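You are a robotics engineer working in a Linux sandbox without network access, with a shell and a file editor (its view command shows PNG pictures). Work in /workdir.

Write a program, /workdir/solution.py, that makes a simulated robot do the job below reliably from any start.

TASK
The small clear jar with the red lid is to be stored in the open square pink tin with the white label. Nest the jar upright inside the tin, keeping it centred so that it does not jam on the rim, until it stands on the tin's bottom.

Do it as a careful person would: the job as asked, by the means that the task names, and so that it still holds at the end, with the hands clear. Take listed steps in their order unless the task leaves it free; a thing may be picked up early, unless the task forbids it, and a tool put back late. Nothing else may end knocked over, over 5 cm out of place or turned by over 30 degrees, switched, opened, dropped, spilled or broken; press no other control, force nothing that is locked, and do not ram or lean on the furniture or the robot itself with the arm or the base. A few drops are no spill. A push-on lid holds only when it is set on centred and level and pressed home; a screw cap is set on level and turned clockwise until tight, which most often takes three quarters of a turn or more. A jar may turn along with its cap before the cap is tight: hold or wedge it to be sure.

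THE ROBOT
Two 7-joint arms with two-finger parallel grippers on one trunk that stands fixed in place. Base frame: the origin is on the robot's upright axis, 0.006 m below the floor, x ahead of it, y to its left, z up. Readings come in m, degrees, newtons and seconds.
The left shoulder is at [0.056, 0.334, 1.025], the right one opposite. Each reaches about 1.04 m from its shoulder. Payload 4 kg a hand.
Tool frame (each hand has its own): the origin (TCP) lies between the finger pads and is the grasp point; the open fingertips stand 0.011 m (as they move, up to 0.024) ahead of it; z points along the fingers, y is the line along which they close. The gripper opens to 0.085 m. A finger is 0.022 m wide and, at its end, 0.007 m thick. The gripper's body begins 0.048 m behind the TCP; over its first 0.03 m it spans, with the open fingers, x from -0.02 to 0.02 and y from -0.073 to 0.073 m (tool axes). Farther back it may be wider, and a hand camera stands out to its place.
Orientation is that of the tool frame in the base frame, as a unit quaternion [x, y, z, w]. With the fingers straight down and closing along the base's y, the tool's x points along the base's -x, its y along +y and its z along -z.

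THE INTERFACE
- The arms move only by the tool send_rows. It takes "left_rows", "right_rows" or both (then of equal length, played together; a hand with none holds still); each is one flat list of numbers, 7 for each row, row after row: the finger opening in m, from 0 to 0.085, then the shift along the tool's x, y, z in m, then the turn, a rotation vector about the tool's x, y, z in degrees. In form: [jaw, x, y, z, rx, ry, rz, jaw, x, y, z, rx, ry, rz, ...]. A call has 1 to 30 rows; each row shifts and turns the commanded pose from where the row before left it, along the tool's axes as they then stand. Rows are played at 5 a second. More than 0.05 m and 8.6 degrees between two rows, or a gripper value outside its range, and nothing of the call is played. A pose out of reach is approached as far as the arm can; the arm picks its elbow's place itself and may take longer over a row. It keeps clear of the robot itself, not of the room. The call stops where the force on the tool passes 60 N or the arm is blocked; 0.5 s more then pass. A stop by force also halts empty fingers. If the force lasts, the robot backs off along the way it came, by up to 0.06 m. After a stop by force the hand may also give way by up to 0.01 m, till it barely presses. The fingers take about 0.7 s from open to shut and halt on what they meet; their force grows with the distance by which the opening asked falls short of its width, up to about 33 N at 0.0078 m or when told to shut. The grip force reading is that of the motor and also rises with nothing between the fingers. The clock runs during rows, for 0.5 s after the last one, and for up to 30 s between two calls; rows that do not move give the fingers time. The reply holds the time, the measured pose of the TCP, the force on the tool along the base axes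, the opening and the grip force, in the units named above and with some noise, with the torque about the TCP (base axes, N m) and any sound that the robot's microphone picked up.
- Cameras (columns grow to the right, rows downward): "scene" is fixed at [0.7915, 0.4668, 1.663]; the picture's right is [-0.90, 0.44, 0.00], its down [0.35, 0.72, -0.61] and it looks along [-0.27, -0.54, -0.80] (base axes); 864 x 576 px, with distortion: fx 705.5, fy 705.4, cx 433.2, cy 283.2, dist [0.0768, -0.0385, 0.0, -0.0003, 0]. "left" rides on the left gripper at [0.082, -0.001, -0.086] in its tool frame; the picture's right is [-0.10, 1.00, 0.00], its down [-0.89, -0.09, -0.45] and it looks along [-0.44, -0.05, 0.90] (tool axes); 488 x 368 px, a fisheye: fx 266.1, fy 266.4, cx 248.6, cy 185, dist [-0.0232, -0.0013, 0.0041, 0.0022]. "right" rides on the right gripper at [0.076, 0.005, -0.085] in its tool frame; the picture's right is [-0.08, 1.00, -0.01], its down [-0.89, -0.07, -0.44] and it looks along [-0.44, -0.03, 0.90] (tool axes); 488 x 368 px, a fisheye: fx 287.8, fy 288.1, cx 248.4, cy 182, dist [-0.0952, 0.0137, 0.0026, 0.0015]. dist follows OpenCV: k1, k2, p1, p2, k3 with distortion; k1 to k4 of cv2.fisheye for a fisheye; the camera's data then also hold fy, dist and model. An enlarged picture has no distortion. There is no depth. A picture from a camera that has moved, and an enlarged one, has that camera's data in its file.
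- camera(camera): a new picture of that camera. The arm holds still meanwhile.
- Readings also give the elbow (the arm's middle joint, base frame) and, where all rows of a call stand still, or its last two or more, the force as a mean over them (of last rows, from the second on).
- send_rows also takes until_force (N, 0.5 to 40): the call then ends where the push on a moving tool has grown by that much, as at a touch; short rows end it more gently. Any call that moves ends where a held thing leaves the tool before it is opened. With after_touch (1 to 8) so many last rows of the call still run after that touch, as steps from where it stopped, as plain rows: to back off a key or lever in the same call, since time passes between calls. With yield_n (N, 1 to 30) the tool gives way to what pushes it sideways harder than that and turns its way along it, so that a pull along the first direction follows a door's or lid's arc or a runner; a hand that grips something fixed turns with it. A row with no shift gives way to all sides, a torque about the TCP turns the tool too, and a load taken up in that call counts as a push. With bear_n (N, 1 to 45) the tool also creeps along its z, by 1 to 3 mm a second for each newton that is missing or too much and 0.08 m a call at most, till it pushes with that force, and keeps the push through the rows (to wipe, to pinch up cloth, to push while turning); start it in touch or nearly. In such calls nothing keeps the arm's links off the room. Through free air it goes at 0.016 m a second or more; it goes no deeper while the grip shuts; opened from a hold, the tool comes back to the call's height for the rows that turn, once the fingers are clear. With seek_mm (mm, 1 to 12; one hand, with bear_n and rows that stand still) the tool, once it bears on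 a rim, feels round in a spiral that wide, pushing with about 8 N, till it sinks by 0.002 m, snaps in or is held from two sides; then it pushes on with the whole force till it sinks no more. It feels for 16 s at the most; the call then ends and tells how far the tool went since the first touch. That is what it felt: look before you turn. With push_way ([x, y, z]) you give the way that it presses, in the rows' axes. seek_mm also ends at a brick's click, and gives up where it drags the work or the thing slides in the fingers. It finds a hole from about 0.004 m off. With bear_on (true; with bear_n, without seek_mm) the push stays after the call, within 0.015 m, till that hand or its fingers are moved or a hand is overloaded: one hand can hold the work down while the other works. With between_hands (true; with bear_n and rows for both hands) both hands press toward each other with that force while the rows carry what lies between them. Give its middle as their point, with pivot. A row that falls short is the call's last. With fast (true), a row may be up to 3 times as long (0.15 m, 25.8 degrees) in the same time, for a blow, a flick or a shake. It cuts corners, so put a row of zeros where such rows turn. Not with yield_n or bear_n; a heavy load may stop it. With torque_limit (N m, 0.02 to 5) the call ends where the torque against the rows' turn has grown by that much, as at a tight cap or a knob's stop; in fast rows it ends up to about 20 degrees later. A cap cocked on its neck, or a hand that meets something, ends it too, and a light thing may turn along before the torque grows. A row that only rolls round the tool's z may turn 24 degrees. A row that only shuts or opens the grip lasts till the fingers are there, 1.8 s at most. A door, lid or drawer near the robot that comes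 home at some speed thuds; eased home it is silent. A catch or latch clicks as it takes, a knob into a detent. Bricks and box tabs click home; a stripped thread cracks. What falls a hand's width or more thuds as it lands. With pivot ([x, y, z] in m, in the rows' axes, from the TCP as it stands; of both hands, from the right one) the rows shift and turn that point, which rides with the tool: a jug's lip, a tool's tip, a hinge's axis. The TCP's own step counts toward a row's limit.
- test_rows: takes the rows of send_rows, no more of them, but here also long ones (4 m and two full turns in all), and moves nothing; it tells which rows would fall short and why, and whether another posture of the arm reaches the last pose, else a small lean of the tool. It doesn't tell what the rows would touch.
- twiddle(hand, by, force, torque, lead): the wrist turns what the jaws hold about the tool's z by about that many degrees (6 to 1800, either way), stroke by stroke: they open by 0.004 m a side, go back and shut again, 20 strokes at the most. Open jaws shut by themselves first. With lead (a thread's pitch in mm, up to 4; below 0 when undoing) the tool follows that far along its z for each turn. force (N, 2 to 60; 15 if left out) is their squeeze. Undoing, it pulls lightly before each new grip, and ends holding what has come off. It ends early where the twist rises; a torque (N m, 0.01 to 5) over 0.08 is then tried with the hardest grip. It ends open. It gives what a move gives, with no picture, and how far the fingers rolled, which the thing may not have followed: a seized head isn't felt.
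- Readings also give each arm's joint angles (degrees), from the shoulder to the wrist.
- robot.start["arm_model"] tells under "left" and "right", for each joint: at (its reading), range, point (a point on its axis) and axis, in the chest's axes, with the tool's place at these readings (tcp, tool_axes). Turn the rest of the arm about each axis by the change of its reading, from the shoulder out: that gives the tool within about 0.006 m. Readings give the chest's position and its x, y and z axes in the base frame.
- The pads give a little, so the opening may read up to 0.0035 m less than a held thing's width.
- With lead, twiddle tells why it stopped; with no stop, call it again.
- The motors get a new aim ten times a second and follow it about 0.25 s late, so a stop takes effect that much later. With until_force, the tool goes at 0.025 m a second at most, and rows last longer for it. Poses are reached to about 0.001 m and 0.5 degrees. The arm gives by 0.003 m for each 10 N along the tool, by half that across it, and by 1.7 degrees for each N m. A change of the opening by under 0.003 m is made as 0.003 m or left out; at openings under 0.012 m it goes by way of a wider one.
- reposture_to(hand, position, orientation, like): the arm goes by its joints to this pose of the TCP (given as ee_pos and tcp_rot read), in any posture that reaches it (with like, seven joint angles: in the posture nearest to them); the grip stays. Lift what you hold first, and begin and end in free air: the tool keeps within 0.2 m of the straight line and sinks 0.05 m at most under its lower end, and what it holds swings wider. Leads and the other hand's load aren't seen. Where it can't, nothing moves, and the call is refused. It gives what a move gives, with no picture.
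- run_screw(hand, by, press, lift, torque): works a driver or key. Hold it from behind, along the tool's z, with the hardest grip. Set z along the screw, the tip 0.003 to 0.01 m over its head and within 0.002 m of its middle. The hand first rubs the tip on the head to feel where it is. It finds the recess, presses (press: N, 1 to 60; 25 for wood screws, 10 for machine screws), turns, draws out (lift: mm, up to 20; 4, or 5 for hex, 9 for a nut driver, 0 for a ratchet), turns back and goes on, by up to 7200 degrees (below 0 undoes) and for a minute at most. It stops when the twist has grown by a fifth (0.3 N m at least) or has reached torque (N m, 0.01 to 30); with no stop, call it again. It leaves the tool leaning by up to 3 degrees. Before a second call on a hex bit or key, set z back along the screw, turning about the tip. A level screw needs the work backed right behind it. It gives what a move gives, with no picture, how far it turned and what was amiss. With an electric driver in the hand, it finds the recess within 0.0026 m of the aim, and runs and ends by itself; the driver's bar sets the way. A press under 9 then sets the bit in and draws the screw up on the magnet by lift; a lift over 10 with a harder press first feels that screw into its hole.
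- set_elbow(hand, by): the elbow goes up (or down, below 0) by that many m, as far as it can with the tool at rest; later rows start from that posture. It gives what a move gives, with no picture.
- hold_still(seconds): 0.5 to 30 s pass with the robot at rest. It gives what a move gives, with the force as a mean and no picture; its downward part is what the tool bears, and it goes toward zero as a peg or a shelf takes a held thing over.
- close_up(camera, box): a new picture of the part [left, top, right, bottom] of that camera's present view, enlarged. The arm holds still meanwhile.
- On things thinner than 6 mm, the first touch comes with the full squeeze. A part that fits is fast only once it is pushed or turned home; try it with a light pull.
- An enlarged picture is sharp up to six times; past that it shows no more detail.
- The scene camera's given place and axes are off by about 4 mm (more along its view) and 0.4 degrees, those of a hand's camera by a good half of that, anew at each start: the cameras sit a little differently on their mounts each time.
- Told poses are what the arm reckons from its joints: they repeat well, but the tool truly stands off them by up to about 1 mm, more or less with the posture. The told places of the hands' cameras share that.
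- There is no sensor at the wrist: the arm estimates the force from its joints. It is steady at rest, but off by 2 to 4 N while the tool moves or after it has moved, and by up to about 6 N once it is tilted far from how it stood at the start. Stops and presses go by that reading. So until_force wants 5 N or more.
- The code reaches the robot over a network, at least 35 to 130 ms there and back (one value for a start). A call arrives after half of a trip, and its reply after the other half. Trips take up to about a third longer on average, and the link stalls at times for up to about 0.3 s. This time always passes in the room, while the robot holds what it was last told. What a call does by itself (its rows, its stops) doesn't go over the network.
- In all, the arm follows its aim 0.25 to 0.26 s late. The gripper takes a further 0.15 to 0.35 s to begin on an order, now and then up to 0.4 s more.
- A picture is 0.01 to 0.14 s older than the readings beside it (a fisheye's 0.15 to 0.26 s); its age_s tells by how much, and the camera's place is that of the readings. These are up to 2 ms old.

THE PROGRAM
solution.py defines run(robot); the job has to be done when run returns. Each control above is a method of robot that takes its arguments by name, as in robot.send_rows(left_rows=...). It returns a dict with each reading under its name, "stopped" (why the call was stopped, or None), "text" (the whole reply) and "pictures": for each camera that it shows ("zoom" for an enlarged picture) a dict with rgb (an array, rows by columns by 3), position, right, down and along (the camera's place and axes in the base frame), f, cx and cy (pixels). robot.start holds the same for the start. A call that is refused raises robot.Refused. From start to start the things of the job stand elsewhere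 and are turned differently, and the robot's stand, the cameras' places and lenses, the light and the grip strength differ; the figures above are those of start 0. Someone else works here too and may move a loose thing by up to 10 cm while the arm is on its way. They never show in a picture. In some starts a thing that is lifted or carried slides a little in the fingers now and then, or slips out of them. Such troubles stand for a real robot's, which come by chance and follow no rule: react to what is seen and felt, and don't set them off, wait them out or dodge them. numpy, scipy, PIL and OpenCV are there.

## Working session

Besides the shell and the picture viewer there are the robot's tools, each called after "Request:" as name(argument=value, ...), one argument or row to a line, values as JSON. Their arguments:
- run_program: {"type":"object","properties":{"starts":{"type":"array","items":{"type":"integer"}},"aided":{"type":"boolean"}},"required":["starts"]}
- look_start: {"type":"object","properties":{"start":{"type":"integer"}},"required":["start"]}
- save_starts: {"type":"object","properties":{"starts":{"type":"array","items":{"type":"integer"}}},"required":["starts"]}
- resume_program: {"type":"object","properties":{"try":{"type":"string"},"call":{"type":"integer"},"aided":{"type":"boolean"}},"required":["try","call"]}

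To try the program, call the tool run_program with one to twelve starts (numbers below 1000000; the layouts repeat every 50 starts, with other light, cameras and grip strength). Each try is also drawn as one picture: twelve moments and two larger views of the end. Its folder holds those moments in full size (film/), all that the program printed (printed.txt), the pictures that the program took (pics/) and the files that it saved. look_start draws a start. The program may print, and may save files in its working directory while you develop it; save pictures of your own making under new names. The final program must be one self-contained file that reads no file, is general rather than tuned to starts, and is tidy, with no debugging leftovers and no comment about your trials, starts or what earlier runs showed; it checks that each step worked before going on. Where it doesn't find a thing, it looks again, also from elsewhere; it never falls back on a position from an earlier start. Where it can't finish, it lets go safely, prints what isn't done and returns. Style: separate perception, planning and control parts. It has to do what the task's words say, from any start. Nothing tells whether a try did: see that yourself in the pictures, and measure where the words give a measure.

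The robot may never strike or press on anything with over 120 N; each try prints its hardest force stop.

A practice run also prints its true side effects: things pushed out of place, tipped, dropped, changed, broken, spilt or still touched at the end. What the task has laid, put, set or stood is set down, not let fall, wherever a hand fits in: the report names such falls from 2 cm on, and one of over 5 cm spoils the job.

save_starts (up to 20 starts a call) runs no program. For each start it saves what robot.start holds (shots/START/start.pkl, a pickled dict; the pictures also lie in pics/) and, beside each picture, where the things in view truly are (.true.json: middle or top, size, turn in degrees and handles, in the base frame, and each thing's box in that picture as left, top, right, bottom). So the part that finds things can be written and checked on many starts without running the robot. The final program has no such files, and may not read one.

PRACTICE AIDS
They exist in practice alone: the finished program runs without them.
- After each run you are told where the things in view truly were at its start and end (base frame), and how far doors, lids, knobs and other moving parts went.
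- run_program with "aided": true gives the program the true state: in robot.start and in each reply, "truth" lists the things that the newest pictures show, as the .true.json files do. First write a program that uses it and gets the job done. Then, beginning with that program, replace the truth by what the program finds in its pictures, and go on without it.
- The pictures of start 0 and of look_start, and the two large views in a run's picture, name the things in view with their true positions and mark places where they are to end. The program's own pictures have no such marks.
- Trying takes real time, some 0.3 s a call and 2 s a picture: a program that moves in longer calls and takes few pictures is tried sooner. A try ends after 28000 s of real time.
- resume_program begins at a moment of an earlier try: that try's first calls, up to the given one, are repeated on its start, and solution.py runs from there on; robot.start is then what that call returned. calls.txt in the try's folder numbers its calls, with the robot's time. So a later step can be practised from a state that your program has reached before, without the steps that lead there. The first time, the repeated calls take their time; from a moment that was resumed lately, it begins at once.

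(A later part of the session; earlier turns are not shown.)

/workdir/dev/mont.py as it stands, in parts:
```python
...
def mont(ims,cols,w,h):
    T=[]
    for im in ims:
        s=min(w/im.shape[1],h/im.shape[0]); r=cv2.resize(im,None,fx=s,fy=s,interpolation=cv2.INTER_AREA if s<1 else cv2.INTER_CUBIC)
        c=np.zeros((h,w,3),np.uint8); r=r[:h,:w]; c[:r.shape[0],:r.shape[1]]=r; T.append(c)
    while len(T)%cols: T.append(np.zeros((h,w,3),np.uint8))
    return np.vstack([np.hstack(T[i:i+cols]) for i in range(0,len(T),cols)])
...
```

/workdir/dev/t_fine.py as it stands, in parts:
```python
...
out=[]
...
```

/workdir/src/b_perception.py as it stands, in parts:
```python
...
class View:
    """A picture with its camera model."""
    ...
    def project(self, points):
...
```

```bash
cd /workdir && ls && ls dev src runs && cat src/a_head.py src/b_perception.py
```

```text
dev
pics
runs
shots
solution.py
src
start0
dev:
base.py
base2.py
e1.py
e2.py
e3.py
e4.py
e5.py
e6.py
e7.py
meas.py
meas2.py
mont.py
reach.py
show.py
t_coarse.py
t_fine.py

runs:
003_start24
004_start24
005_start24
006_start24
007_start24
008_start24
009_start24
009_start29
010_start0
010_start14
010_start15
010_start18
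010_start19
010_start3
011_start24
011_start25

src:
a_head.py
b_perception.py
"""Nest the red-lidded jar upright in the open pink tin.

One hand measures the tin and the jar with its camera, pinches the jar by the
lid and lowers it into the tin with the fingers over two opposite corners. The
hand leans as far as its reach demands while the jar stays upright.

Parts: perception, planning, control, and the job that ties them together.
Lengths are in metres and angles in radians, in the base frame unless noted.
"""
from dataclasses import dataclass, replace

import cv2
import numpy as np
from scipy.optimize import least_squares
from scipy.spatial.transform import Rotation

DEG = np.pi / 180
UP = np.array([0.0, 0.0, 1.0])

# Nominal sizes. They seed the search; heights and scales are then measured.
COUNTER_HEIGHT = 0.80
WORK_CENTRE, WORK_SPAN = (0.65, 0.0), 0.52
JAR_HEIGHT, JAR_RADIUS = 0.095, 0.034
LID_RADIUS, LID_DEPTH = 0.029, 0.019
TIN_HEIGHT, TIN_HALF_WIDTH, TIN_FLOOR = 0.113, 0.0358, 0.004
TIN_RADIUS = 0.047
FLASK_HEIGHT, FLASK_RADIUS = 0.26, 0.039

# The gripper, in tool axes.
JAW_OPEN = 0.085
FINGER_HALF_WIDTH = 0.011
TIP_WHEN_OPEN, TIP_ON_LID, TIP_WHEN_SHUT = 0.011, 0.0195, 0.024


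def level(angle):
    """Level unit vector(s) at this angle from the base's x."""
    return np.stack([np.cos(angle), np.sin(angle), np.zeros_like(angle)], axis=-1)


def unit(vectors):
    return vectors / np.linalg.norm(vectors, axis=-1, keepdims=True)


def bearing(vector):
    return np.arctan2(vector[1], vector[0])


def level_distance(a, b):
    return float(np.hypot(a[0] - b[0], a[1] - b[1]))


def wrap(angle, period):
    return (angle + period / 2) % period - period / 2


@dataclass
class Thing:
    """The lid or the tin: middle of its top, its turn, its size against the nominal one."""
    top: np.ndarray
    yaw: float = 0.0
    scale: float = 1.0


# ---------------------------------------------------------------------------
# Perception
# ---------------------------------------------------------------------------

class View:
    """A picture with its camera model."""

    def __init__(self, picture, shift=0.0):
        self.position = np.asarray(picture["position"], float) + shift
        self.axes = np.array([picture["right"], picture["down"], picture["along"]], float)
        self.focal = np.array([picture["f"], picture.get("fy", picture["f"])], float)
        self.centre = np.array([picture["cx"], picture["cy"]], float)
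        self.fisheye = picture.get("model") == "fisheye"
        self.dist = np.asarray(picture.get("dist", np.zeros(5)), float)
        self.rgb = self._balanced(np.asarray(picture["rgb"], np.float32))
        self.grey = self.rgb.mean(axis=2)
        self.size = np.array(self.grey.shape[::-1])

    @staticmethod
    def _balanced(rgb):
        """Takes the colour cast out, judged by the brighter pixels with little colour."""
        pixels = rgb[::4, ::4].reshape(-1, 3) + 1.0
        pale = pixels[pixels.min(axis=1) > 0.6 * pixels.max(axis=1)]
        if len(pale) < 50:
            return rgb
        light = pale.mean(axis=1, keepdims=True)
        cast = np.median((pale / light)[light[:, 0] >= np.median(light)], axis=0)
        return rgb / cast.astype(np.float32)

    def project(self, points):
        x, y, z = np.moveaxis((points - self.position) @ self.axes.T, -1, 0)
        k = self.dist
        if self.fisheye:
            r = np.maximum(np.hypot(x, y), 1e-9)
            angle = np.arctan2(r, z)
            a2 = np.minimum(angle, 1.3) ** 2
            gain = angle * (1 + a2 * (k[0] + a2 * (k[1] + a2 * (k[2] + a2 * k[3])))) / r
            u, v = x * gain, y * gain
        else:
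            x, y = x / np.maximum(z, 1e-3), y / np.maximum(z, 1e-3)
            r2 = np.minimum(x * x + y * y, 1.2)
            gain = 1 + r2 * (k[0] + r2 * (k[1] + r2 * k[4]))
            u = x * gain + 2 * k[2] * x * y + k[3] * (r2 + 2 * x * x)
            v = y * gain + 2 * k[3] * x * y + k[2] * (r2 + 2 * y * y)
        return np.stack([u, v], axis=-1) * self.focal + self.centre

    def ray(self, pixel):
        bent = ((np.asarray(pixel, float) - self.centre) / self.focal).reshape(1, 1, 2)
        undistort = cv2.fisheye.undistortPoints if self.fisheye else cv2.undistortPoints
        x, y = undistort(bent, np.eye(3), self.dist).ravel()
        return unit(np.array([x, y, 1.0]) @ self.axes)

    def at_height(self, direction, height):
        """Where the line of sight in this direction is at that height."""
        return self.position + direction * (height - self.position[2]) / direction[2]

    def sample(self, image, points):
        """The image's values at a 2-d array of points in space; zero outside the picture."""
        pixels = np.clip(self.project(points), -10, self.size + 10).astype(np.float32)
        return cv2.remap(np.asarray(image, np.float32), pixels, None, cv2.INTER_LINEAR)

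    def box_around(self, point, radius):
        """The part of the picture that holds a ball, or None if its middle is out of view."""
        middle = self.project(point)
        if np.any(middle < 8) or np.any(middle > self.size - 8):
            return None
        along = unit(point - self.position)
        across = unit(np.cross(along, self.axes[:2]))
        pixels = self.project(point + radius * np.vstack([across, -across]))
        low, high = np.maximum(pixels.min(axis=0), 0), np.minimum(pixels.max(axis=0), self.size)
        return [int(value) for value in (*low, *high)]

    def colour_mask(self, hue, spread, saturation):
        """Pixels within spread degrees of a hue, and at least this saturated."""
        h, s, v = cv2.split(cv2.cvtColor(cv2.GaussianBlur(self.rgb, (0, 0), 0.8), cv2.COLOR_RGB2HSV))
        return ((np.abs(wrap(h - hue, 360)) < spread) & (s > saturation) & (s * v > 14)).astype(np.uint8)

    def red(self):
        return self.colour_mask(6, 18, 0.3)

    def pink(self):
        return self.colour_mask(335, 22, 0.2)

    def blue(self):
        return self.colour_mask(220, 25, 0.5)


def in_work_area(point):
    return np.abs(point[:2] - WORK_CENTRE).max() < WORK_SPAN


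def lid_outline(top, camera, scale=1.0):
    """The upright lid's silhouette as offsets from its top, and their outward directions."""
    outward = level(np.linspace(0, 2 * np.pi, 120, endpoint=False))
    side_shows = outward @ (camera - top) > scale * LID_RADIUS
    depth = np.where(side_shows, LID_DEPTH, 0.001)
    return scale * (LID_RADIUS * outward - depth[:, None] * UP), outward


def rim_outline(yaw, scale=1.0):
    """The tin's rounded square mouth as offsets from its middle, and their outward directions."""
    spokes = level(np.linspace(0, 2 * np.pi, 120, endpoint=False))
    points = spokes / (spokes ** 6).sum(axis=1, keepdims=True) ** (1 / 6)
    turn = Rotation.from_rotvec(yaw * UP)
    return turn.apply(scale * TIN_HALF_WIDTH * points), turn.apply(unit(points ** 5))


def find_lids(view, heights):
    """Red patches shaped like the upright lid at one of these heights: (score, Thing), best first."""
    mask = cv2.morphologyEx(view.red(), cv2.MORPH_OPEN, np.ones((3, 3), np.uint8))
    count, labels, stats, middles = cv2.connectedComponentsWithStats(mask)
    found = []
    for label in range(1, count):
        direction = view.ray(middles[label])
        if stats[label, cv2.CC_STAT_AREA] < 80 or direction[2] > -0.2:
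            continue
        patch, fits = labels == label, []
        for height in heights:
            top = view.at_height(direction, height - LID_DEPTH / 2) + LID_DEPTH / 2 * UP
            if not in_work_area(top) or height > view.position[2] - 0.05:
                continue
            outline = view.project(top + lid_outline(top, view.position)[0])
            shape = cv2.fillPoly(np.zeros_like(mask), [np.round(outline).astype(np.int32)], 1) > 0
            fits.append(((shape & patch).sum() / (shape | patch).sum(), Thing(top)))
        found += best_first(fits)[:1]
    return best_first([fit for fit in found if fit[0] > 0.55])


def find_tins(view, height, around=WORK_CENTRE, span=WORK_SPAN):
    """Bare metal, rounded square mouths over a pink body: (score, Thing), best first."""
    cell, half = 0.0015, 36
    steps = np.arange(-span, span, cell)
    plane = np.stack(np.broadcast_arrays(around[0] + steps, around[1] + steps[:, None], height), axis=-1)
    flat = cv2.GaussianBlur(view.sample(np.log(view.grey + 20), plane), (0, 0), 0.7)
    gy, gx = np.gradient(flat)
    power = gx * gx + gy * gy + 0.04 ** 2
    # Doubling an edge's angle makes dark-to-light and light-to-dark count alike.
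    edges = [cv2.GaussianBlur(part / power, (0, 0), 0.8) for part in (gx * gx - gy * gy, 2 * gx * gy)]
    yaws = np.arange(0, 90, 6) * DEG
    scores = []
    for yaw in yaws:
        points, outward = rim_outline(yaw)
        columns, rows = np.round(points[:, :2] / cell + half).astype(int).T
        doubled = 2 * bearing(outward.T)
        score = 0
        for edge, weights in zip(edges, (np.cos(doubled), np.sin(doubled))):
            kernel = np.zeros((2 * half + 1, 2 * half + 1), np.float32)
            np.add.at(kernel, (rows, columns), weights / len(weights))
            score = score + cv2.filter2D(edge, -1, kernel, borderType=cv2.BORDER_CONSTANT)
        scores.append(score)
    best, turn = np.max(scores, axis=0), np.argmax(scores, axis=0)
    peaks = (best == cv2.dilate(best, np.ones((25, 25), np.uint8))) & (best > 0.3)
    pink, coloured = view.pink(), view.colour_mask(0, 181, 0.35)
    found = []
    for row, column in zip(*np.nonzero(peaks)):
        tin = Thing(plane[row, column], yaws[turn[row, column]])
        if has_tin_colours(view, tin, pink, coloured):
            found.append((float(best[row, column]), tin))
    return best_first(found)


def has_tin_colours(view, tin, pink, coloured):
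    """A mouth without much colour, and pink on the walls as far as they face the camera."""
    points, outward = rim_outline(tin.yaw)
    mouth = tin.top + np.linspace(0.2, 0.85, 6)[:, None, None] * points
    if view.sample(coloured | pink, mouth).mean() > 0.6:
        return False
    facing = outward @ unit(view.position - tin.top) > 0.4
    if facing.sum() < 20:
        return True
    walls = tin.top + points[facing] - np.linspace(0.022, 0.105, 16)[:, None, None] * UP
    return view.sample(pink, walls).mean() > 0.04


def find_flask(views, counter):
    """Foot of the tall blue flask, voted for by all the views; None if there is none."""
    steps = np.arange(-WORK_SPAN, WORK_SPAN, 0.008)
    feet = np.stack(np.broadcast_arrays(WORK_CENTRE[0] + steps, WORK_CENTRE[1] + steps[:, None], counter), axis=-1)
    heights = np.linspace(0.03, 0.17, 6)
    votes = 0
    for view in views:
        blue = view.blue()
        away = unit((feet - view.position) * [1, 1, 0] + 1e-9)
        side = np.cross(away, UP)
        inside = [feet + h * UP + s * FLASK_RADIUS * side for h in heights for s in (-0.7, 0, 0.7)]
        beside = [feet + h * UP + s * FLASK_RADIUS * side for h in heights for s in (-1.4, 1.4)]
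        beyond = [feet - 1.3 * FLASK_RADIUS * away, feet + FLASK_HEIGHT * UP]
        shares = [np.mean([view.sample(blue, p) for p in group], axis=0) for group in (inside, beside, beyond)]
        votes = votes + np.maximum(shares[0] - shares[1] - shares[2], 0)
    best = np.unravel_index(np.argmax(votes), votes.shape)
    return feet[best] if votes[best] > 0.6 else None


def best_first(scored):
    return sorted(scored, key=lambda entry: -entry[0])


def fit_outline(view, signal, outline, guess, reaches):
    """Moves a model outline onto the edges where the signal falls going outward.

    outline(parameters) gives points in space and their outward directions. Returns
    the parameters and the share of the outline that lies on a clear edge.
    """
    signal = cv2.GaussianBlur(signal, (0, 0), 1.0)
    parameters, support = np.array(guess, float), 0.0
    for reach in reaches:
        points, outward = outline(parameters)
        steps = np.arange(-reach, reach, 0.0001)
        profiles = view.sample(signal, points[:, None] + steps[:, None] * outward[:, None])
        fall = profiles[:, :-8] - profiles[:, 8:]
        clear = fall.max(axis=1) > max(4.0, 0.2 * np.median(fall.max(axis=1)))
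        if clear.mean() < 0.25:
            return parameters, 0.0
        edges = view.project(points + steps[fall.argmax(axis=1) + 4, None] * outward)
        per_mm = view.project(points + 0.001 * outward) - view.project(points)
        gauge = per_mm / (per_mm ** 2).sum(axis=1, keepdims=True)

        def misfit_mm(trial):
            return ((view.project(outline(trial)[0]) - edges) * gauge).sum(axis=1)[clear]

        fit = least_squares(misfit_mm, parameters, loss="cauchy", f_scale=150 * reach, x_scale="jac")
        parameters, support = fit.x, np.sum(np.abs(fit.fun) < 0.6) / len(points)
    return parameters, support


def fit_lid(view, lid):
    """The lid placed exactly in a close view, its distance judged by its size; or None."""
    redness = view.rgb[..., 0] - view.rgb[..., 1]
    top, support = lid.top, 0.0
    for reach in (0.008, 0.004, 0.002, 0.0015):
        points, outward = lid_outline(top, view.position, lid.scale)
        top, support = fit_outline(view, redness, lambda p: (p + points, outward), top, [reach])
    return replace(lid, top=top) if support > 0.6 else None


def fit_rim(view, tin, least_support=0.6):
    """The tin's mouth placed exactly in a close view, its distance judged by its size; or None."""
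    def outline(parameters):
        points, outward = rim_outline(parameters[3], tin.scale)
        return parameters[:3] + points, outward

    darkness = -60 * np.log(view.grey + 20)
    fit, support = fit_outline(view, darkness, outline, [*tin.top, tin.yaw], (0.005, 0.003, 0.002, 0.0015))
    return replace(tin, top=fit[:3], yaw=fit[3]) if support > least_support else None


def fit_camera_shift(view, tcp, rotation):
    """How far the hand's camera sits from its told place (tool axes), judged by the open pads."""
    across, along = np.linspace(-0.006, 0.006, 20), np.linspace(-0.016, 0.005, 20)
    points, outward = [], []
    for y in (-JAW_OPEN / 2, JAW_OPEN / 2):
        points += [(x, y, TIP_WHEN_OPEN) for x in across] + [(-FINGER_HALF_WIDTH, y, z) for z in along]
        outward += [(0, -np.sign(y), 0)] * (len(across) + len(along))
    points, outward = np.array(points), np.array(outward) @ rotation.T

    def outline(shift):
        return tcp + (points - shift) @ rotation.T, outward

    shift, support = fit_outline(view, -view.grey, outline, np.zeros(3), (0.008, 0.003, 0.0015))
    return shift if support > 0.85 and np.linalg.norm(shift) < 0.012 else None


def triangulate(sightings):
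    """Joins (camera place, Thing) sightings into one Thing of true size; None if they disagree."""
    def misfit(parameters):
        top, growth = parameters[:3], parameters[3]
        terms = [[(growth - 1) / 0.03]]
        for camera, thing in sightings:
            sight = thing.top - camera
            error = camera + growth * sight - top
            terms += [np.cross(error, unit(sight)) / 0.0005, [error @ sight / (sight @ sight) / 0.007]]
        return np.concatenate(terms)

    last = sightings[-1][1]
    fit = least_squares(misfit, [*last.top, 1.0])
    if np.abs(fit.fun).max() > 4:
        return None
    return replace(last, top=fit.x[:3], scale=last.scale * fit.x[3])
```

```bash
cd /workdir; cat dev/base.py dev/base2.py dev/e6.py; cat dev/t_fine.py dev/t_coarse.py dev/show.py dev/mont.py
```

```text
import pickle
import numpy as np, cv2
from scipy.spatial.transform import Rotation as Rot

def tool_rot(heading, tilt):
    """fingers lean by tilt toward heading (rad); y stays level"""
    h = np.array([np.cos(heading), np.sin(heading), 0.0])
    z = h*np.sin(tilt) + np.array([0, 0, -np.cos(tilt)])
    y = np.array([-h[1], h[0], 0.0])
    return np.column_stack([np.cross(y, z), y, z])

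def project(pic, P):
    P = np.atleast_2d(P) - np.asarray(pic['position'])
    A = np.array([pic['right'], pic['down'], pic['along']])
    c = P @ A.T
    d = pic.get('dist'); m = pic.get('model')
    if m == 'fisheye':
        r = np.hypot(c[:, 0], c[:, 1]); th = np.arctan2(r, c[:, 2]); t2 = th*th
        s = th*(1+t2*(d[0]+t2*(d[1]+t2*(d[2]+t2*d[3]))))/np.maximum(r, 1e-9)
        x, y = c[:, 0]*s, c[:, 1]*s
    else:
        x, y = c[:, 0]/c[:, 2], c[:, 1]/c[:, 2]
        if d is not None:
            r2 = x*x+y*y; k = 1+r2*(d[0]+r2*(d[1]+r2*d[4]))
            x, y = x*k+2*d[2]*x*y+d[3]*(r2+2*x*x), y*k+d[2]*(r2+2*y*y)+2*d[3]*x*y
    return np.column_stack([pic['f']*x+pic['cx'], pic.get('fy', pic['f'])*y+pic['cy']])

class Rig:
    def __init__(s, robot):
        s.verbose = False; s.r = robot; s.st = robot.start; s.log = []
    def pose(s, h):
        return np.array(s.st[h+'_ee_pos']), Rot.from_quat(s.st[h+'_tcp_rot']).as_matrix()
    def rows(s, h, p1, R1, jaw, step=0.035, ang=7.0, hold=0):
        p0, R0 = s.pose(h)
        rv = Rot.from_matrix(R0.T@R1).as_rotvec()
        n = int(max(1, np.ceil(np.linalg.norm(p1-p0)/step), np.ceil(np.degrees(np.linalg.norm(rv))/ang)))
        out = []; R = R0
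        for i in range(n):
            out.append([jaw, *(R.T@(p1-p0)/n), *np.degrees(rv/n)])
            R = R@Rot.from_rotvec(rv/n).as_matrix()
        return out+[[jaw, 0, 0, 0, 0, 0, 0]]*hold
    def send(s, h, rows, **kw):
        for i in range(0, len(rows), 30):
            s.st = s.r.send_rows(**{h+'_rows': [float(v) for r in rows[i:i+30] for v in r]}, **kw)
            if s.st['stopped']: break
        st = s.st
        if s.verbose: print(f"t={st['t']} {h} p={st[h+'_ee_pos']} F={st[h+'_contact_force']} M={st[h+'_moment']} o={st[h+'_opening']} g={st[h+'_grasp_force']} q={st[h+'_joint angles']} stop={st['stopped']}", list(st.get('pictures', {})))
    def move(s, h, p, R, jaw, step=0.035, ang=7.0, hold=0, **kw):
        s.send(h, s.rows(h, np.array(p, float), R, jaw, step, ang, hold), **kw)
        p1, R1 = s.pose(h)
        if s.verbose: print('    err mm', np.round((p1-p)*1000, 1), 'deg', np.round(np.degrees(Rot.from_matrix(R.T@R1).as_rotvec()), 2))
    def grip(s, h, jaw):
        s.send(h, [[jaw, 0, 0, 0, 0, 0, 0]]*3)
    def pic(s, cam, tag):
        r = s.r.camera(camera=cam); s.log.append((tag, cam, r, {k: v for k, v in s.st.items() if k != 'pictures'})); return r['pictures'][cam]
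    def zoom(s, cam, pic, P, rad, tag):
        P = np.array(P)
        uv = project(pic, P+rad*np.array([pic['right'], -np.array(pic['right']), pic['down'], -np.array(pic['down'])]))
        H, W = pic['rgb'].shape[:2]
        box = [int(max(0, uv[:, 0].min())), int(max(0, uv[:, 1].min())), int(min(W, uv[:, 0].max())), int(min(H, uv[:, 1].max()))]
        r = s.r.close_up(camera=cam, box=box); s.log.append((tag, 'zoom', r, {k: v for k, v in s.st.items() if k != 'pictures'}))
        z = r['pictures']['zoom']

        return z
    def save(s):
        pickle.dump(s.log, open('log.pkl', 'wb'))
SH={'left':np.array([.06,.33,1.025]),'right':np.array([.06,-.33,1.025])}
FLIP=np.diag([-1.,-1,1])
def TR(head,tilt): return tool_rot(head,tilt)@FLIP
def dist(h,p,head,tilt): return np.linalg.norm(p-0.3095*TR(head,tilt)[:,2]-SH[h])
def gpoint(tilt,overlap):
    d=np.array([-np.sin(tilt),0,np.cos(tilt)])
    C=np.array([-0.007*min(1,tilt/np.radians(30)),0,0.0155])
    return C+(0.004-overlap)*d
class Rig2(Rig):
    def __init__(s,robot):
        super().__init__(robot); s.cmd={h:Rig.pose(s,h) for h in SH}
    def rows(s,h,p1,R1,*a,**k):
        s.pose=lambda h:s.cmd[h]
        r=super().rows(h,p1,R1,*a,**k); del s.pose
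        s.cmd[h]=(p1,R1); return r
    def move(s,h,p,R,*a,**k):
        super().move(h,p,R,*a,**k)
        e=np.linalg.norm(s.pose(h)[0]-p)
        if s.st['stopped'] or e>0.003:
            print('  SHORT',round(e*1000,1),s.st['stopped'], s.st['text'].split('\n')[-1][:150]); s.cmd[h]=s.pose(h)
SH={'left':np.array([.06,.33,1.025]),'right':np.array([.06,-.33,1.025])}
FLIP=np.diag([-1.,-1,1])
def TR(head,tilt): return tool_rot(head,tilt)@FLIP
def dist(h,p,head,tilt): return np.linalg.norm(p-0.3095*TR(head,tilt)[:,2]-SH[h])
def gpoint(tilt,overlap):
    d=np.array([-np.sin(tilt),0,np.cos(tilt)])
    C=np.array([-0.007*min(1,tilt/np.radians(30)),0,0.0155])
    return C+(0.004-overlap)*d
class Rig2(Rig):
    def __init__(s,robot):
        super().__init__(robot); s.cmd={h:Rig.pose(s,h) for h in SH}
    def rows(s,h,p1,R1,*a,**k):
        s.pose=lambda h:s.cmd[h]
        r=super().rows(h,p1,R1,*a,**k); del s.pose
        s.cmd[h]=(p1,R1); return r
    def move(s,h,p,R,*a,**k):
        super().move(h,p,R,*a,**k)
        e=np.linalg.norm(s.pose(h)[0]-p)
        if s.st['stopped'] or e>0.003:
            print('  SHORT',round(e*1000,1),s.st['stopped'], s.st['text'].split('\n')[-1][:150]); s.cmd[h]=s.pose(h)
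def run(robot):
    g=Rig2(robot); sc=robot.start['pictures']['scene']; UP=np.array([0,0,1.])
    K={t['name']:t for t in robot.start['truth']}
    def upd(): K.update({t['name']:t for t in g.log[-1][2]['truth']})
    def snap(h,tag,P=None,rad=0.06):
        p=g.pic(h,tag); upd()
        if P is not None:
            try: g.zoom(h,p,P(),rad,tag)
            except robot.Refused as e: print(e)
    top=lambda n:np.array([*K[n]['centre'][:2],K[n]['foot_top_z'][1]])
    lid=lambda:top('trim jar'); rim=lambda:top('tea tin')
    def plan(hands):
        for t in np.radians(np.arange(0,90,2)):
            for h in hands:
                hj=np.arctan2(*(lid()-SH[h])[1::-1]); az=np.arctan2(*(rim()-SH[h])[1::-1])
                ht=az+(np.radians(K['tea tin']['yaw']+45)-az+np.pi/4)%(np.pi/2)-np.pi/4
                if dist(h,lid()+0.07*UP,hj,t)<0.715 and dist(h,rim()+0.115*UP,ht,t)<0.715: return h,t,hj,ht
    h,t,hj,ht=plan(SH); print(h,np.degrees([t,hj,ht]).round())
    m=robot.start['arm_model'][h]; sg=-np.sign(m['at'][6])*np.sign(-m['axis'][6][2])
    r=robot.test_rows(**{h+'_rows':[0.085,0,0,0,0,0,float(sg*180),0.085,0.9,0,0,0,0,0]}); print({k:v for k,v in r.items() if k not in('truth',)})
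    g.send(h,[[0.085,0,0,0,0,0,sg*22.5]]*8); g.cmd[h]=(g.cmd[h][0],g.cmd[h][1]@FLIP)
    hv=lambda a:np.array([np.cos(a),np.sin(a),0])
    g.move(h,rim()+0.17*UP-0.12*hv(ht),TR(ht,t),0.085); snap(h,'tin_far',rim)
    g.move(h,rim()+0.07*UP-0.05*hv(ht),TR(ht,t),0.085); snap(h,'tin_near',rim)
    g.pic('scene','s'); upd(); h,t,hj,ht=plan([h]); print(h,np.degrees([t,hj,ht]).round())
    g.move(h,lid()+0.17*UP-0.14*hv(hj),TR(hj,t),0.085); snap(h,'jar_far',lid)
    h,t,hj,ht=plan([h]); G=gpoint(t,0.010); Rj,Rt=TR(hj,t),TR(ht,t)
    g.move(h,lid()-Rj@G+0.05*UP,Rj,0.085); snap(h,'jar_near',lid,0.05)
    pj=lid()-Rj@G
    g.move(h,pj,Rj,0.085,step=0.015); snap(h,'pregrip',lid,0.055)
    g.grip(h,0.0)
    def inhand(tag):
        p,R=g.pose(h); snap(h,tag,lambda:p+R@G,0.05); j=K['trim jar']
        a=np.arctan2(-R[0,1],R[1,1])+np.pi
        print(tag,'off',np.round(1000*Rot.from_euler('z',-a).apply(np.array(j['centre'])+0.0475*UP-p-R@G),1),'tilt',j['tilt'],g.st[h+'_opening'],g.st[h+'_grasp_force'],g.st[h+'_contact_force'])
    inhand('grip')
    g.move(h,pj+0.05*UP,Rj,0,step=0.015); inhand('lift')
    pt=rim()-Rt@G
    mid=rim()-Rt@G+0.115*UP-0.11*hv(ht)
    g.move(h,pj+0.13*UP-0.08*hv(hj),Rj,0,step=0.02); inhand('back')
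    g.move(h,mid,Rt,0,step=0.02); inhand('mid'); snap(h,'tin_held',rim)
    pt=rim()-Rt@G
    g.move(h,pt+0.108*UP,Rt,0,step=0.015,hold=2); inhand('over'); g.zoom('scene',sc,rim()+0.04*UP,0.09,'over')
    g.move(h,pt-0.012*UP,Rt,0,step=0.004,until_force=8); inhand('in'); g.zoom('scene',sc,rim(),0.07,'in')
    print('fall',round(1000*(K['trim jar']['foot_top_z'][0]-K['tea tin']['foot_top_z'][0]-0.004)),K['tea tin']['tilt'])
    g.grip(h,0.064)
    g.move(h,pt+0.06*UP,Rt,0.064,step=0.01); snap(h,'end',rim)
    g.save()
import json,pickle,time
exec(open('src/a_head.py').read()+open('src/b_perception.py').read())
np.set_printoptions(precision=1,suppress=True)
out=[]
for s in range(30):
    d=pickle.load(open(f'shots/{s}/start.pkl','rb')); view=View(d['pictures']['scene'])
    T={t['name']:t for t in json.load(open(f'shots/{s}/pics/000_scene.true.json'))['things']}
    old=has_tin_colours; has_tin_colours=lambda *a:True
    sc,tin=find_tins(view,0.913,T['tea tin']['centre'],0.1)[0]; has_tin_colours=old
    points, outward = rim_outline(tin.yaw)
    mouth = tin.top + np.linspace(0.2, 0.85, 6)[:, None, None] * points
    facing = outward @ unit(view.position - tin.top) > 0.4
    walls = tin.top + points[facing] - np.linspace(0.022, 0.105, 16)[:, None, None] * UP
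    out.append('%d:%.2f/%.2f/%.2f'%(s,view.sample(view.pink(),walls).mean(),view.sample(view.colour_mask(345,30,0.18),walls).mean(),view.sample(view.colour_mask(0,181,0.35)|view.pink(),mouth).mean()))
print(' '.join(out))
for s in (0,18,15,14,3,19):
    L=pickle.load(open(f'runs/010_start{s}/log.pkl','rb')); h=L[0][1]; print('start',s,h)
    for tag,cam,r,st in L:
        T={t['name']:t for t in r['truth']}
        top=lambda n:np.array([*T[n]['centre'][:2],T[n]['foot_top_z'][1]])
        v=View(r['pictures'][cam]); R=Rotation.from_quat(st[h+'_tcp_rot']).as_matrix(); p=np.array(st[h+'_ee_pos'])
        if np.linalg.norm(v.position-p)>0.2: continue
        if cam==h and tag in('tin_near','jar_near','pregrip'):
            sh=fit_camera_shift(v,p,R); print('   pads',tag,None if sh is None else sh*1000)
        if cam=='zoom' and tag.startswith('tin'):
            f=fit_rim(v,Thing(top('tea tin'),T['tea tin']['yaw']*DEG))
            print('   rim ',tag,None if f is None else ((top('tea tin')-f.top)@R*1000,round(f.yaw/DEG-T['tea tin']['yaw'],1)))
        if cam=='zoom' and tag in('jar_far','jar_near','pregrip','lift'):
            f=fit_lid(v,Thing(top('trim jar')))
            print('   lid ',tag,None if f is None else (top('trim jar')-f.top)@R*1000)
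import json,pickle,time
exec(open('src/a_head.py').read()+open('src/b_perception.py').read())
for s in range(30):
    d=pickle.load(open(f'shots/{s}/start.pkl','rb'))
    T={t['name']:t for c in ('scene','left','right') for t in json.load(open(f'shots/{s}/pics/000_{c}.true.json'))['things']}
    V={c:View(p) for c,p in d['pictures'].items()}
    f=lambda L,n:' '.join(f"{sc:.2f}@{1000*level_distance(t.top,T[n]['centre']):.0f}" for sc,t in L[:2])
    t0=time.time()
    fl=find_flask(V.values(),0.8); ft=T.get('flask cup')
    print(s,'LID',' | '.join(f(find_lids(v,[0.895]),'trim jar') for v in V.values()),' TIN',' | '.join(f(find_tins(v,0.913),'tea tin') for v in V.values()),' FL',None if fl is None else (round(1000*level_distance(fl,ft['centre'])) if ft else fl[:2].round(2)))
print(time.time()-t0)
import sys; sys.path.insert(0,'/workdir/dev')
from base import *
from mont import mont
def get(run,tag,k=-1,cam='zoom'):
    L=pickle.load(open(f'/workdir/runs/{run}/log.pkl','rb'))
    l=[l for l in L if l[0]==tag and (l[1]==cam or cam=='hand' and l[1] in('left','right'))][k]
    return l[2]['pictures'][l[1]],l
import sys,cv2,numpy as np
def mont(ims,cols,w,h):
    T=[]
    for im in ims:
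        s=min(w/im.shape[1],h/im.shape[0]); r=cv2.resize(im,None,fx=s,fy=s,interpolation=cv2.INTER_AREA if s<1 else cv2.INTER_CUBIC)
        c=np.zeros((h,w,3),np.uint8); r=r[:h,:w]; c[:r.shape[0],:r.shape[1]]=r; T.append(c)
    while len(T)%cols: T.append(np.zeros((h,w,3),np.uint8))
    return np.vstack([np.hstack(T[i:i+cols]) for i in range(0,len(T),cols)])
if __name__=='__main__':
    out,cols,w,h=sys.argv[1],*map(int,sys.argv[2:5])
    cv2.imwrite(out,mont([cv2.imread(f) for f in sys.argv[5:]],cols,w,h))
```

```bash
cd /workdir && python3 - <<'E'
s=open('dev/t_fine.py').read()
s=s.replace("    walls = tin.top","    if facing.sum()<5: out.append('%d:-'%s); continue\n    walls = tin.top")
open('dev/t_fine.py','w').write(s)
E
python3 dev/t_fine.py
```

```text
0:0.64/0.65/0.11 1:0.66/0.68/0.00 2:0.64/0.71/0.00 3:0.38/0.41/0.00 4:0.69/0.73/0.23 5:0.13/0.15/0.15 6:0.01/0.22/0.00 7:0.34/0.35/0.00 8:- 9:0.33/0.36/0.00 10:0.65/0.69/0.00 11:0.46/0.49/0.04 12:0.15/0.17/0.00 13:0.38/0.43/0.00 14:0.34/0.35/0.00 15:0.33/0.36/0.00 16:0.42/0.44/0.02 17:0.22/0.33/0.05 18:0.67/0.71/0.00 19:0.42/0.41/0.00 20:0.38/0.39/0.00 21:0.68/0.70/0.00 22:0.45/0.47/0.00 23:0.49/0.50/0.00 24:0.36/0.38/0.00 25:0.00/0.06/0.00 26:0.26/0.33/0.00 27:0.43/0.73/0.00 28:0.66/0.69/0.00 29:0.11/0.20/0.00
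start 0 left
   rim  tin_far (array([-0.8, -2.4, -1.4]), np.float64(-0.0))
   pads tin_near None
   rim  tin_near (array([ 0.2, -2. , -2.6]), np.float64(0.0))
   lid  jar_far [ 0.5 -2.4 -4.4]
   pads jar_near None
   lid  jar_near [-0.  -2.2 -1.7]
   pads pregrip None
   lid  pregrip [ 0.5 -2.4 -2.2]
   lid  lift [ 0.6 -2.2 -2. ]
   rim  tin_held (array([ 0.3, -2.2, -2.1]), np.float64(-0.0))
start 18 left
   rim  tin_far (array([-1.6, -1.4,  0.8]), np.float64(0.1))
   pads tin_near None
   rim  tin_near (array([-1.3, -1.5,  0.1]), np.float64(0.0))
   lid  jar_far [ 0.5  0.8 -2.2]
   pads jar_near None
   lid  jar_near [ 0.3 -0.4 -0.2]
   pads pregrip None
   lid  pregrip [-0.8 -0.9  0.9]
   lid  lift [-0.2 -1.   0.2]
   rim  tin_held (array([-2.3, -0.8,  0.9]), np.float64(0.2))
start 15 right
   rim  tin_far (array([-0.4, -1.4, -6.4]), np.float64(-0.4))
   pads tin_near None
   rim  tin_near (array([-0.1, -1.6, -6.7]), np.float64(-0.4))
   lid  jar_far [-2.   0.6 -7.4]
   pads jar_near None
   lid  jar_near [ 0.  -0.4 -6.6]
   pads pregrip None
   lid  pregrip [ 0.3 -0.5 -6.2]
   lid  lift [-0.2 -0.7 -6.3]
   rim  tin_held (array([-0.4, -1.1,  8.1]), np.float64(-0.4))
start 14 left
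   rim  tin_far (array([-0. , -0.1, -1.6]), np.float64(0.1))
   pads tin_near None
   rim  tin_near (array([ 1. ,  0.3, -2.6]), np.float64(0.2))
   lid  jar_far [ 0.2 -1.1 -4.4]
   pads jar_near None
   lid  jar_near [ 0.  -0.4 -0.5]
   pads pregrip None
   lid  pregrip [ 0.2 -0.1 -0.7]
   lid  lift [ 0.6 -0.5 -1.5]
   rim  tin_held (array([-0.3, -0.1, -1.5]), np.float64(0.2))
start 3 right
   rim  tin_far (array([-1.5, -1.7, -2.9]), np.float64(-0.6))
   pads tin_near None
   rim  tin_near (array([-1.7, -1.5, -3.1]), np.float64(-0.4))
   lid  jar_far [-0.5 -2.1 -5.1]
   pads jar_near None
   lid  jar_near [ 0.5 -1.  -3.8]
   pads pregrip None
   lid  pregrip [-0.1 -0.9 -3.1]
   lid  lift [-0.9 -1.8 -3.7]
   rim  tin_held (array([-1.5, -2.1, -3.5]), np.float64(-0.0))
start 19 right
   rim  tin_far (array([-1.8,  1.5, -1.5]), np.float64(-0.2))
   pads tin_near None
   rim  tin_near (array([-2.6,  0.8,  0.6]), np.float64(-0.3))
   lid  jar_far [-1.7 -0.6 -4.8]
   pads jar_near None
   lid  jar_near [-1.7  0.1 -1.8]
   pads pregrip None
   lid  pregrip [-0.2 -1.  -2.3]
   lid  lift [-0.2  0.3 -1.5]
   rim  tin_held (array([-1.7, -0.3, -2.1]), np.float64(-0.2))
```

```bash
cd /workdir && cat > dev/t_pads.py <<'E'
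import json,pickle,time,sys
sys.path.insert(0,'dev'); from mont import mont
exec(open('src/a_head.py').read()+open('src/b_perception.py').read())
SHIFT={0:(0.3,-2.3,-2.0),18:(-.6,-1,.5),15:(0.1,-.6,-6.3),14:(.3,-.2,-1),3:(-.3,-1.2,-3.3),19:(-.3,-.4,-2)}
ims=[]
for s in (0,18,15,14,3,19):
    L=pickle.load(open(f'runs/010_start{s}/log.pkl','rb')); h=L[0][1]
    for tag,cam,r,st in L:
        if tag=='tin_near' and cam==h:
            R=Rotation.from_quat(st[h+'_tcp_rot']).as_matrix(); p=np.array(st[h+'_ee_pos'])
            v=View(r['pictures'][cam],R@np.array(SHIFT[s])/1000)
            im=cv2.resize(r['pictures'][cam]['rgb'][...,::-1],None,fx=3,fy=3,interpolation=cv2.INTER_CUBIC)
            for y in (-.0425,.0425):
                P=np.array([(x,y,z) for x,z in ((-.011,.011),(.011,.011),(.011,-.026),(-.011,-.026))])
                uv=(v.project(p+P@R.T)+.5)*3-.5
                cv2.polylines(im,[np.round(uv).astype(np.int32)],True,(0,255,0),1)
            ims.append(im[450:1104,200:1300])
cv2.imwrite('/tmp/o.png',mont(ims,2,900,535))
E
python3 dev/t_pads.py
```

```text
(no output)
```

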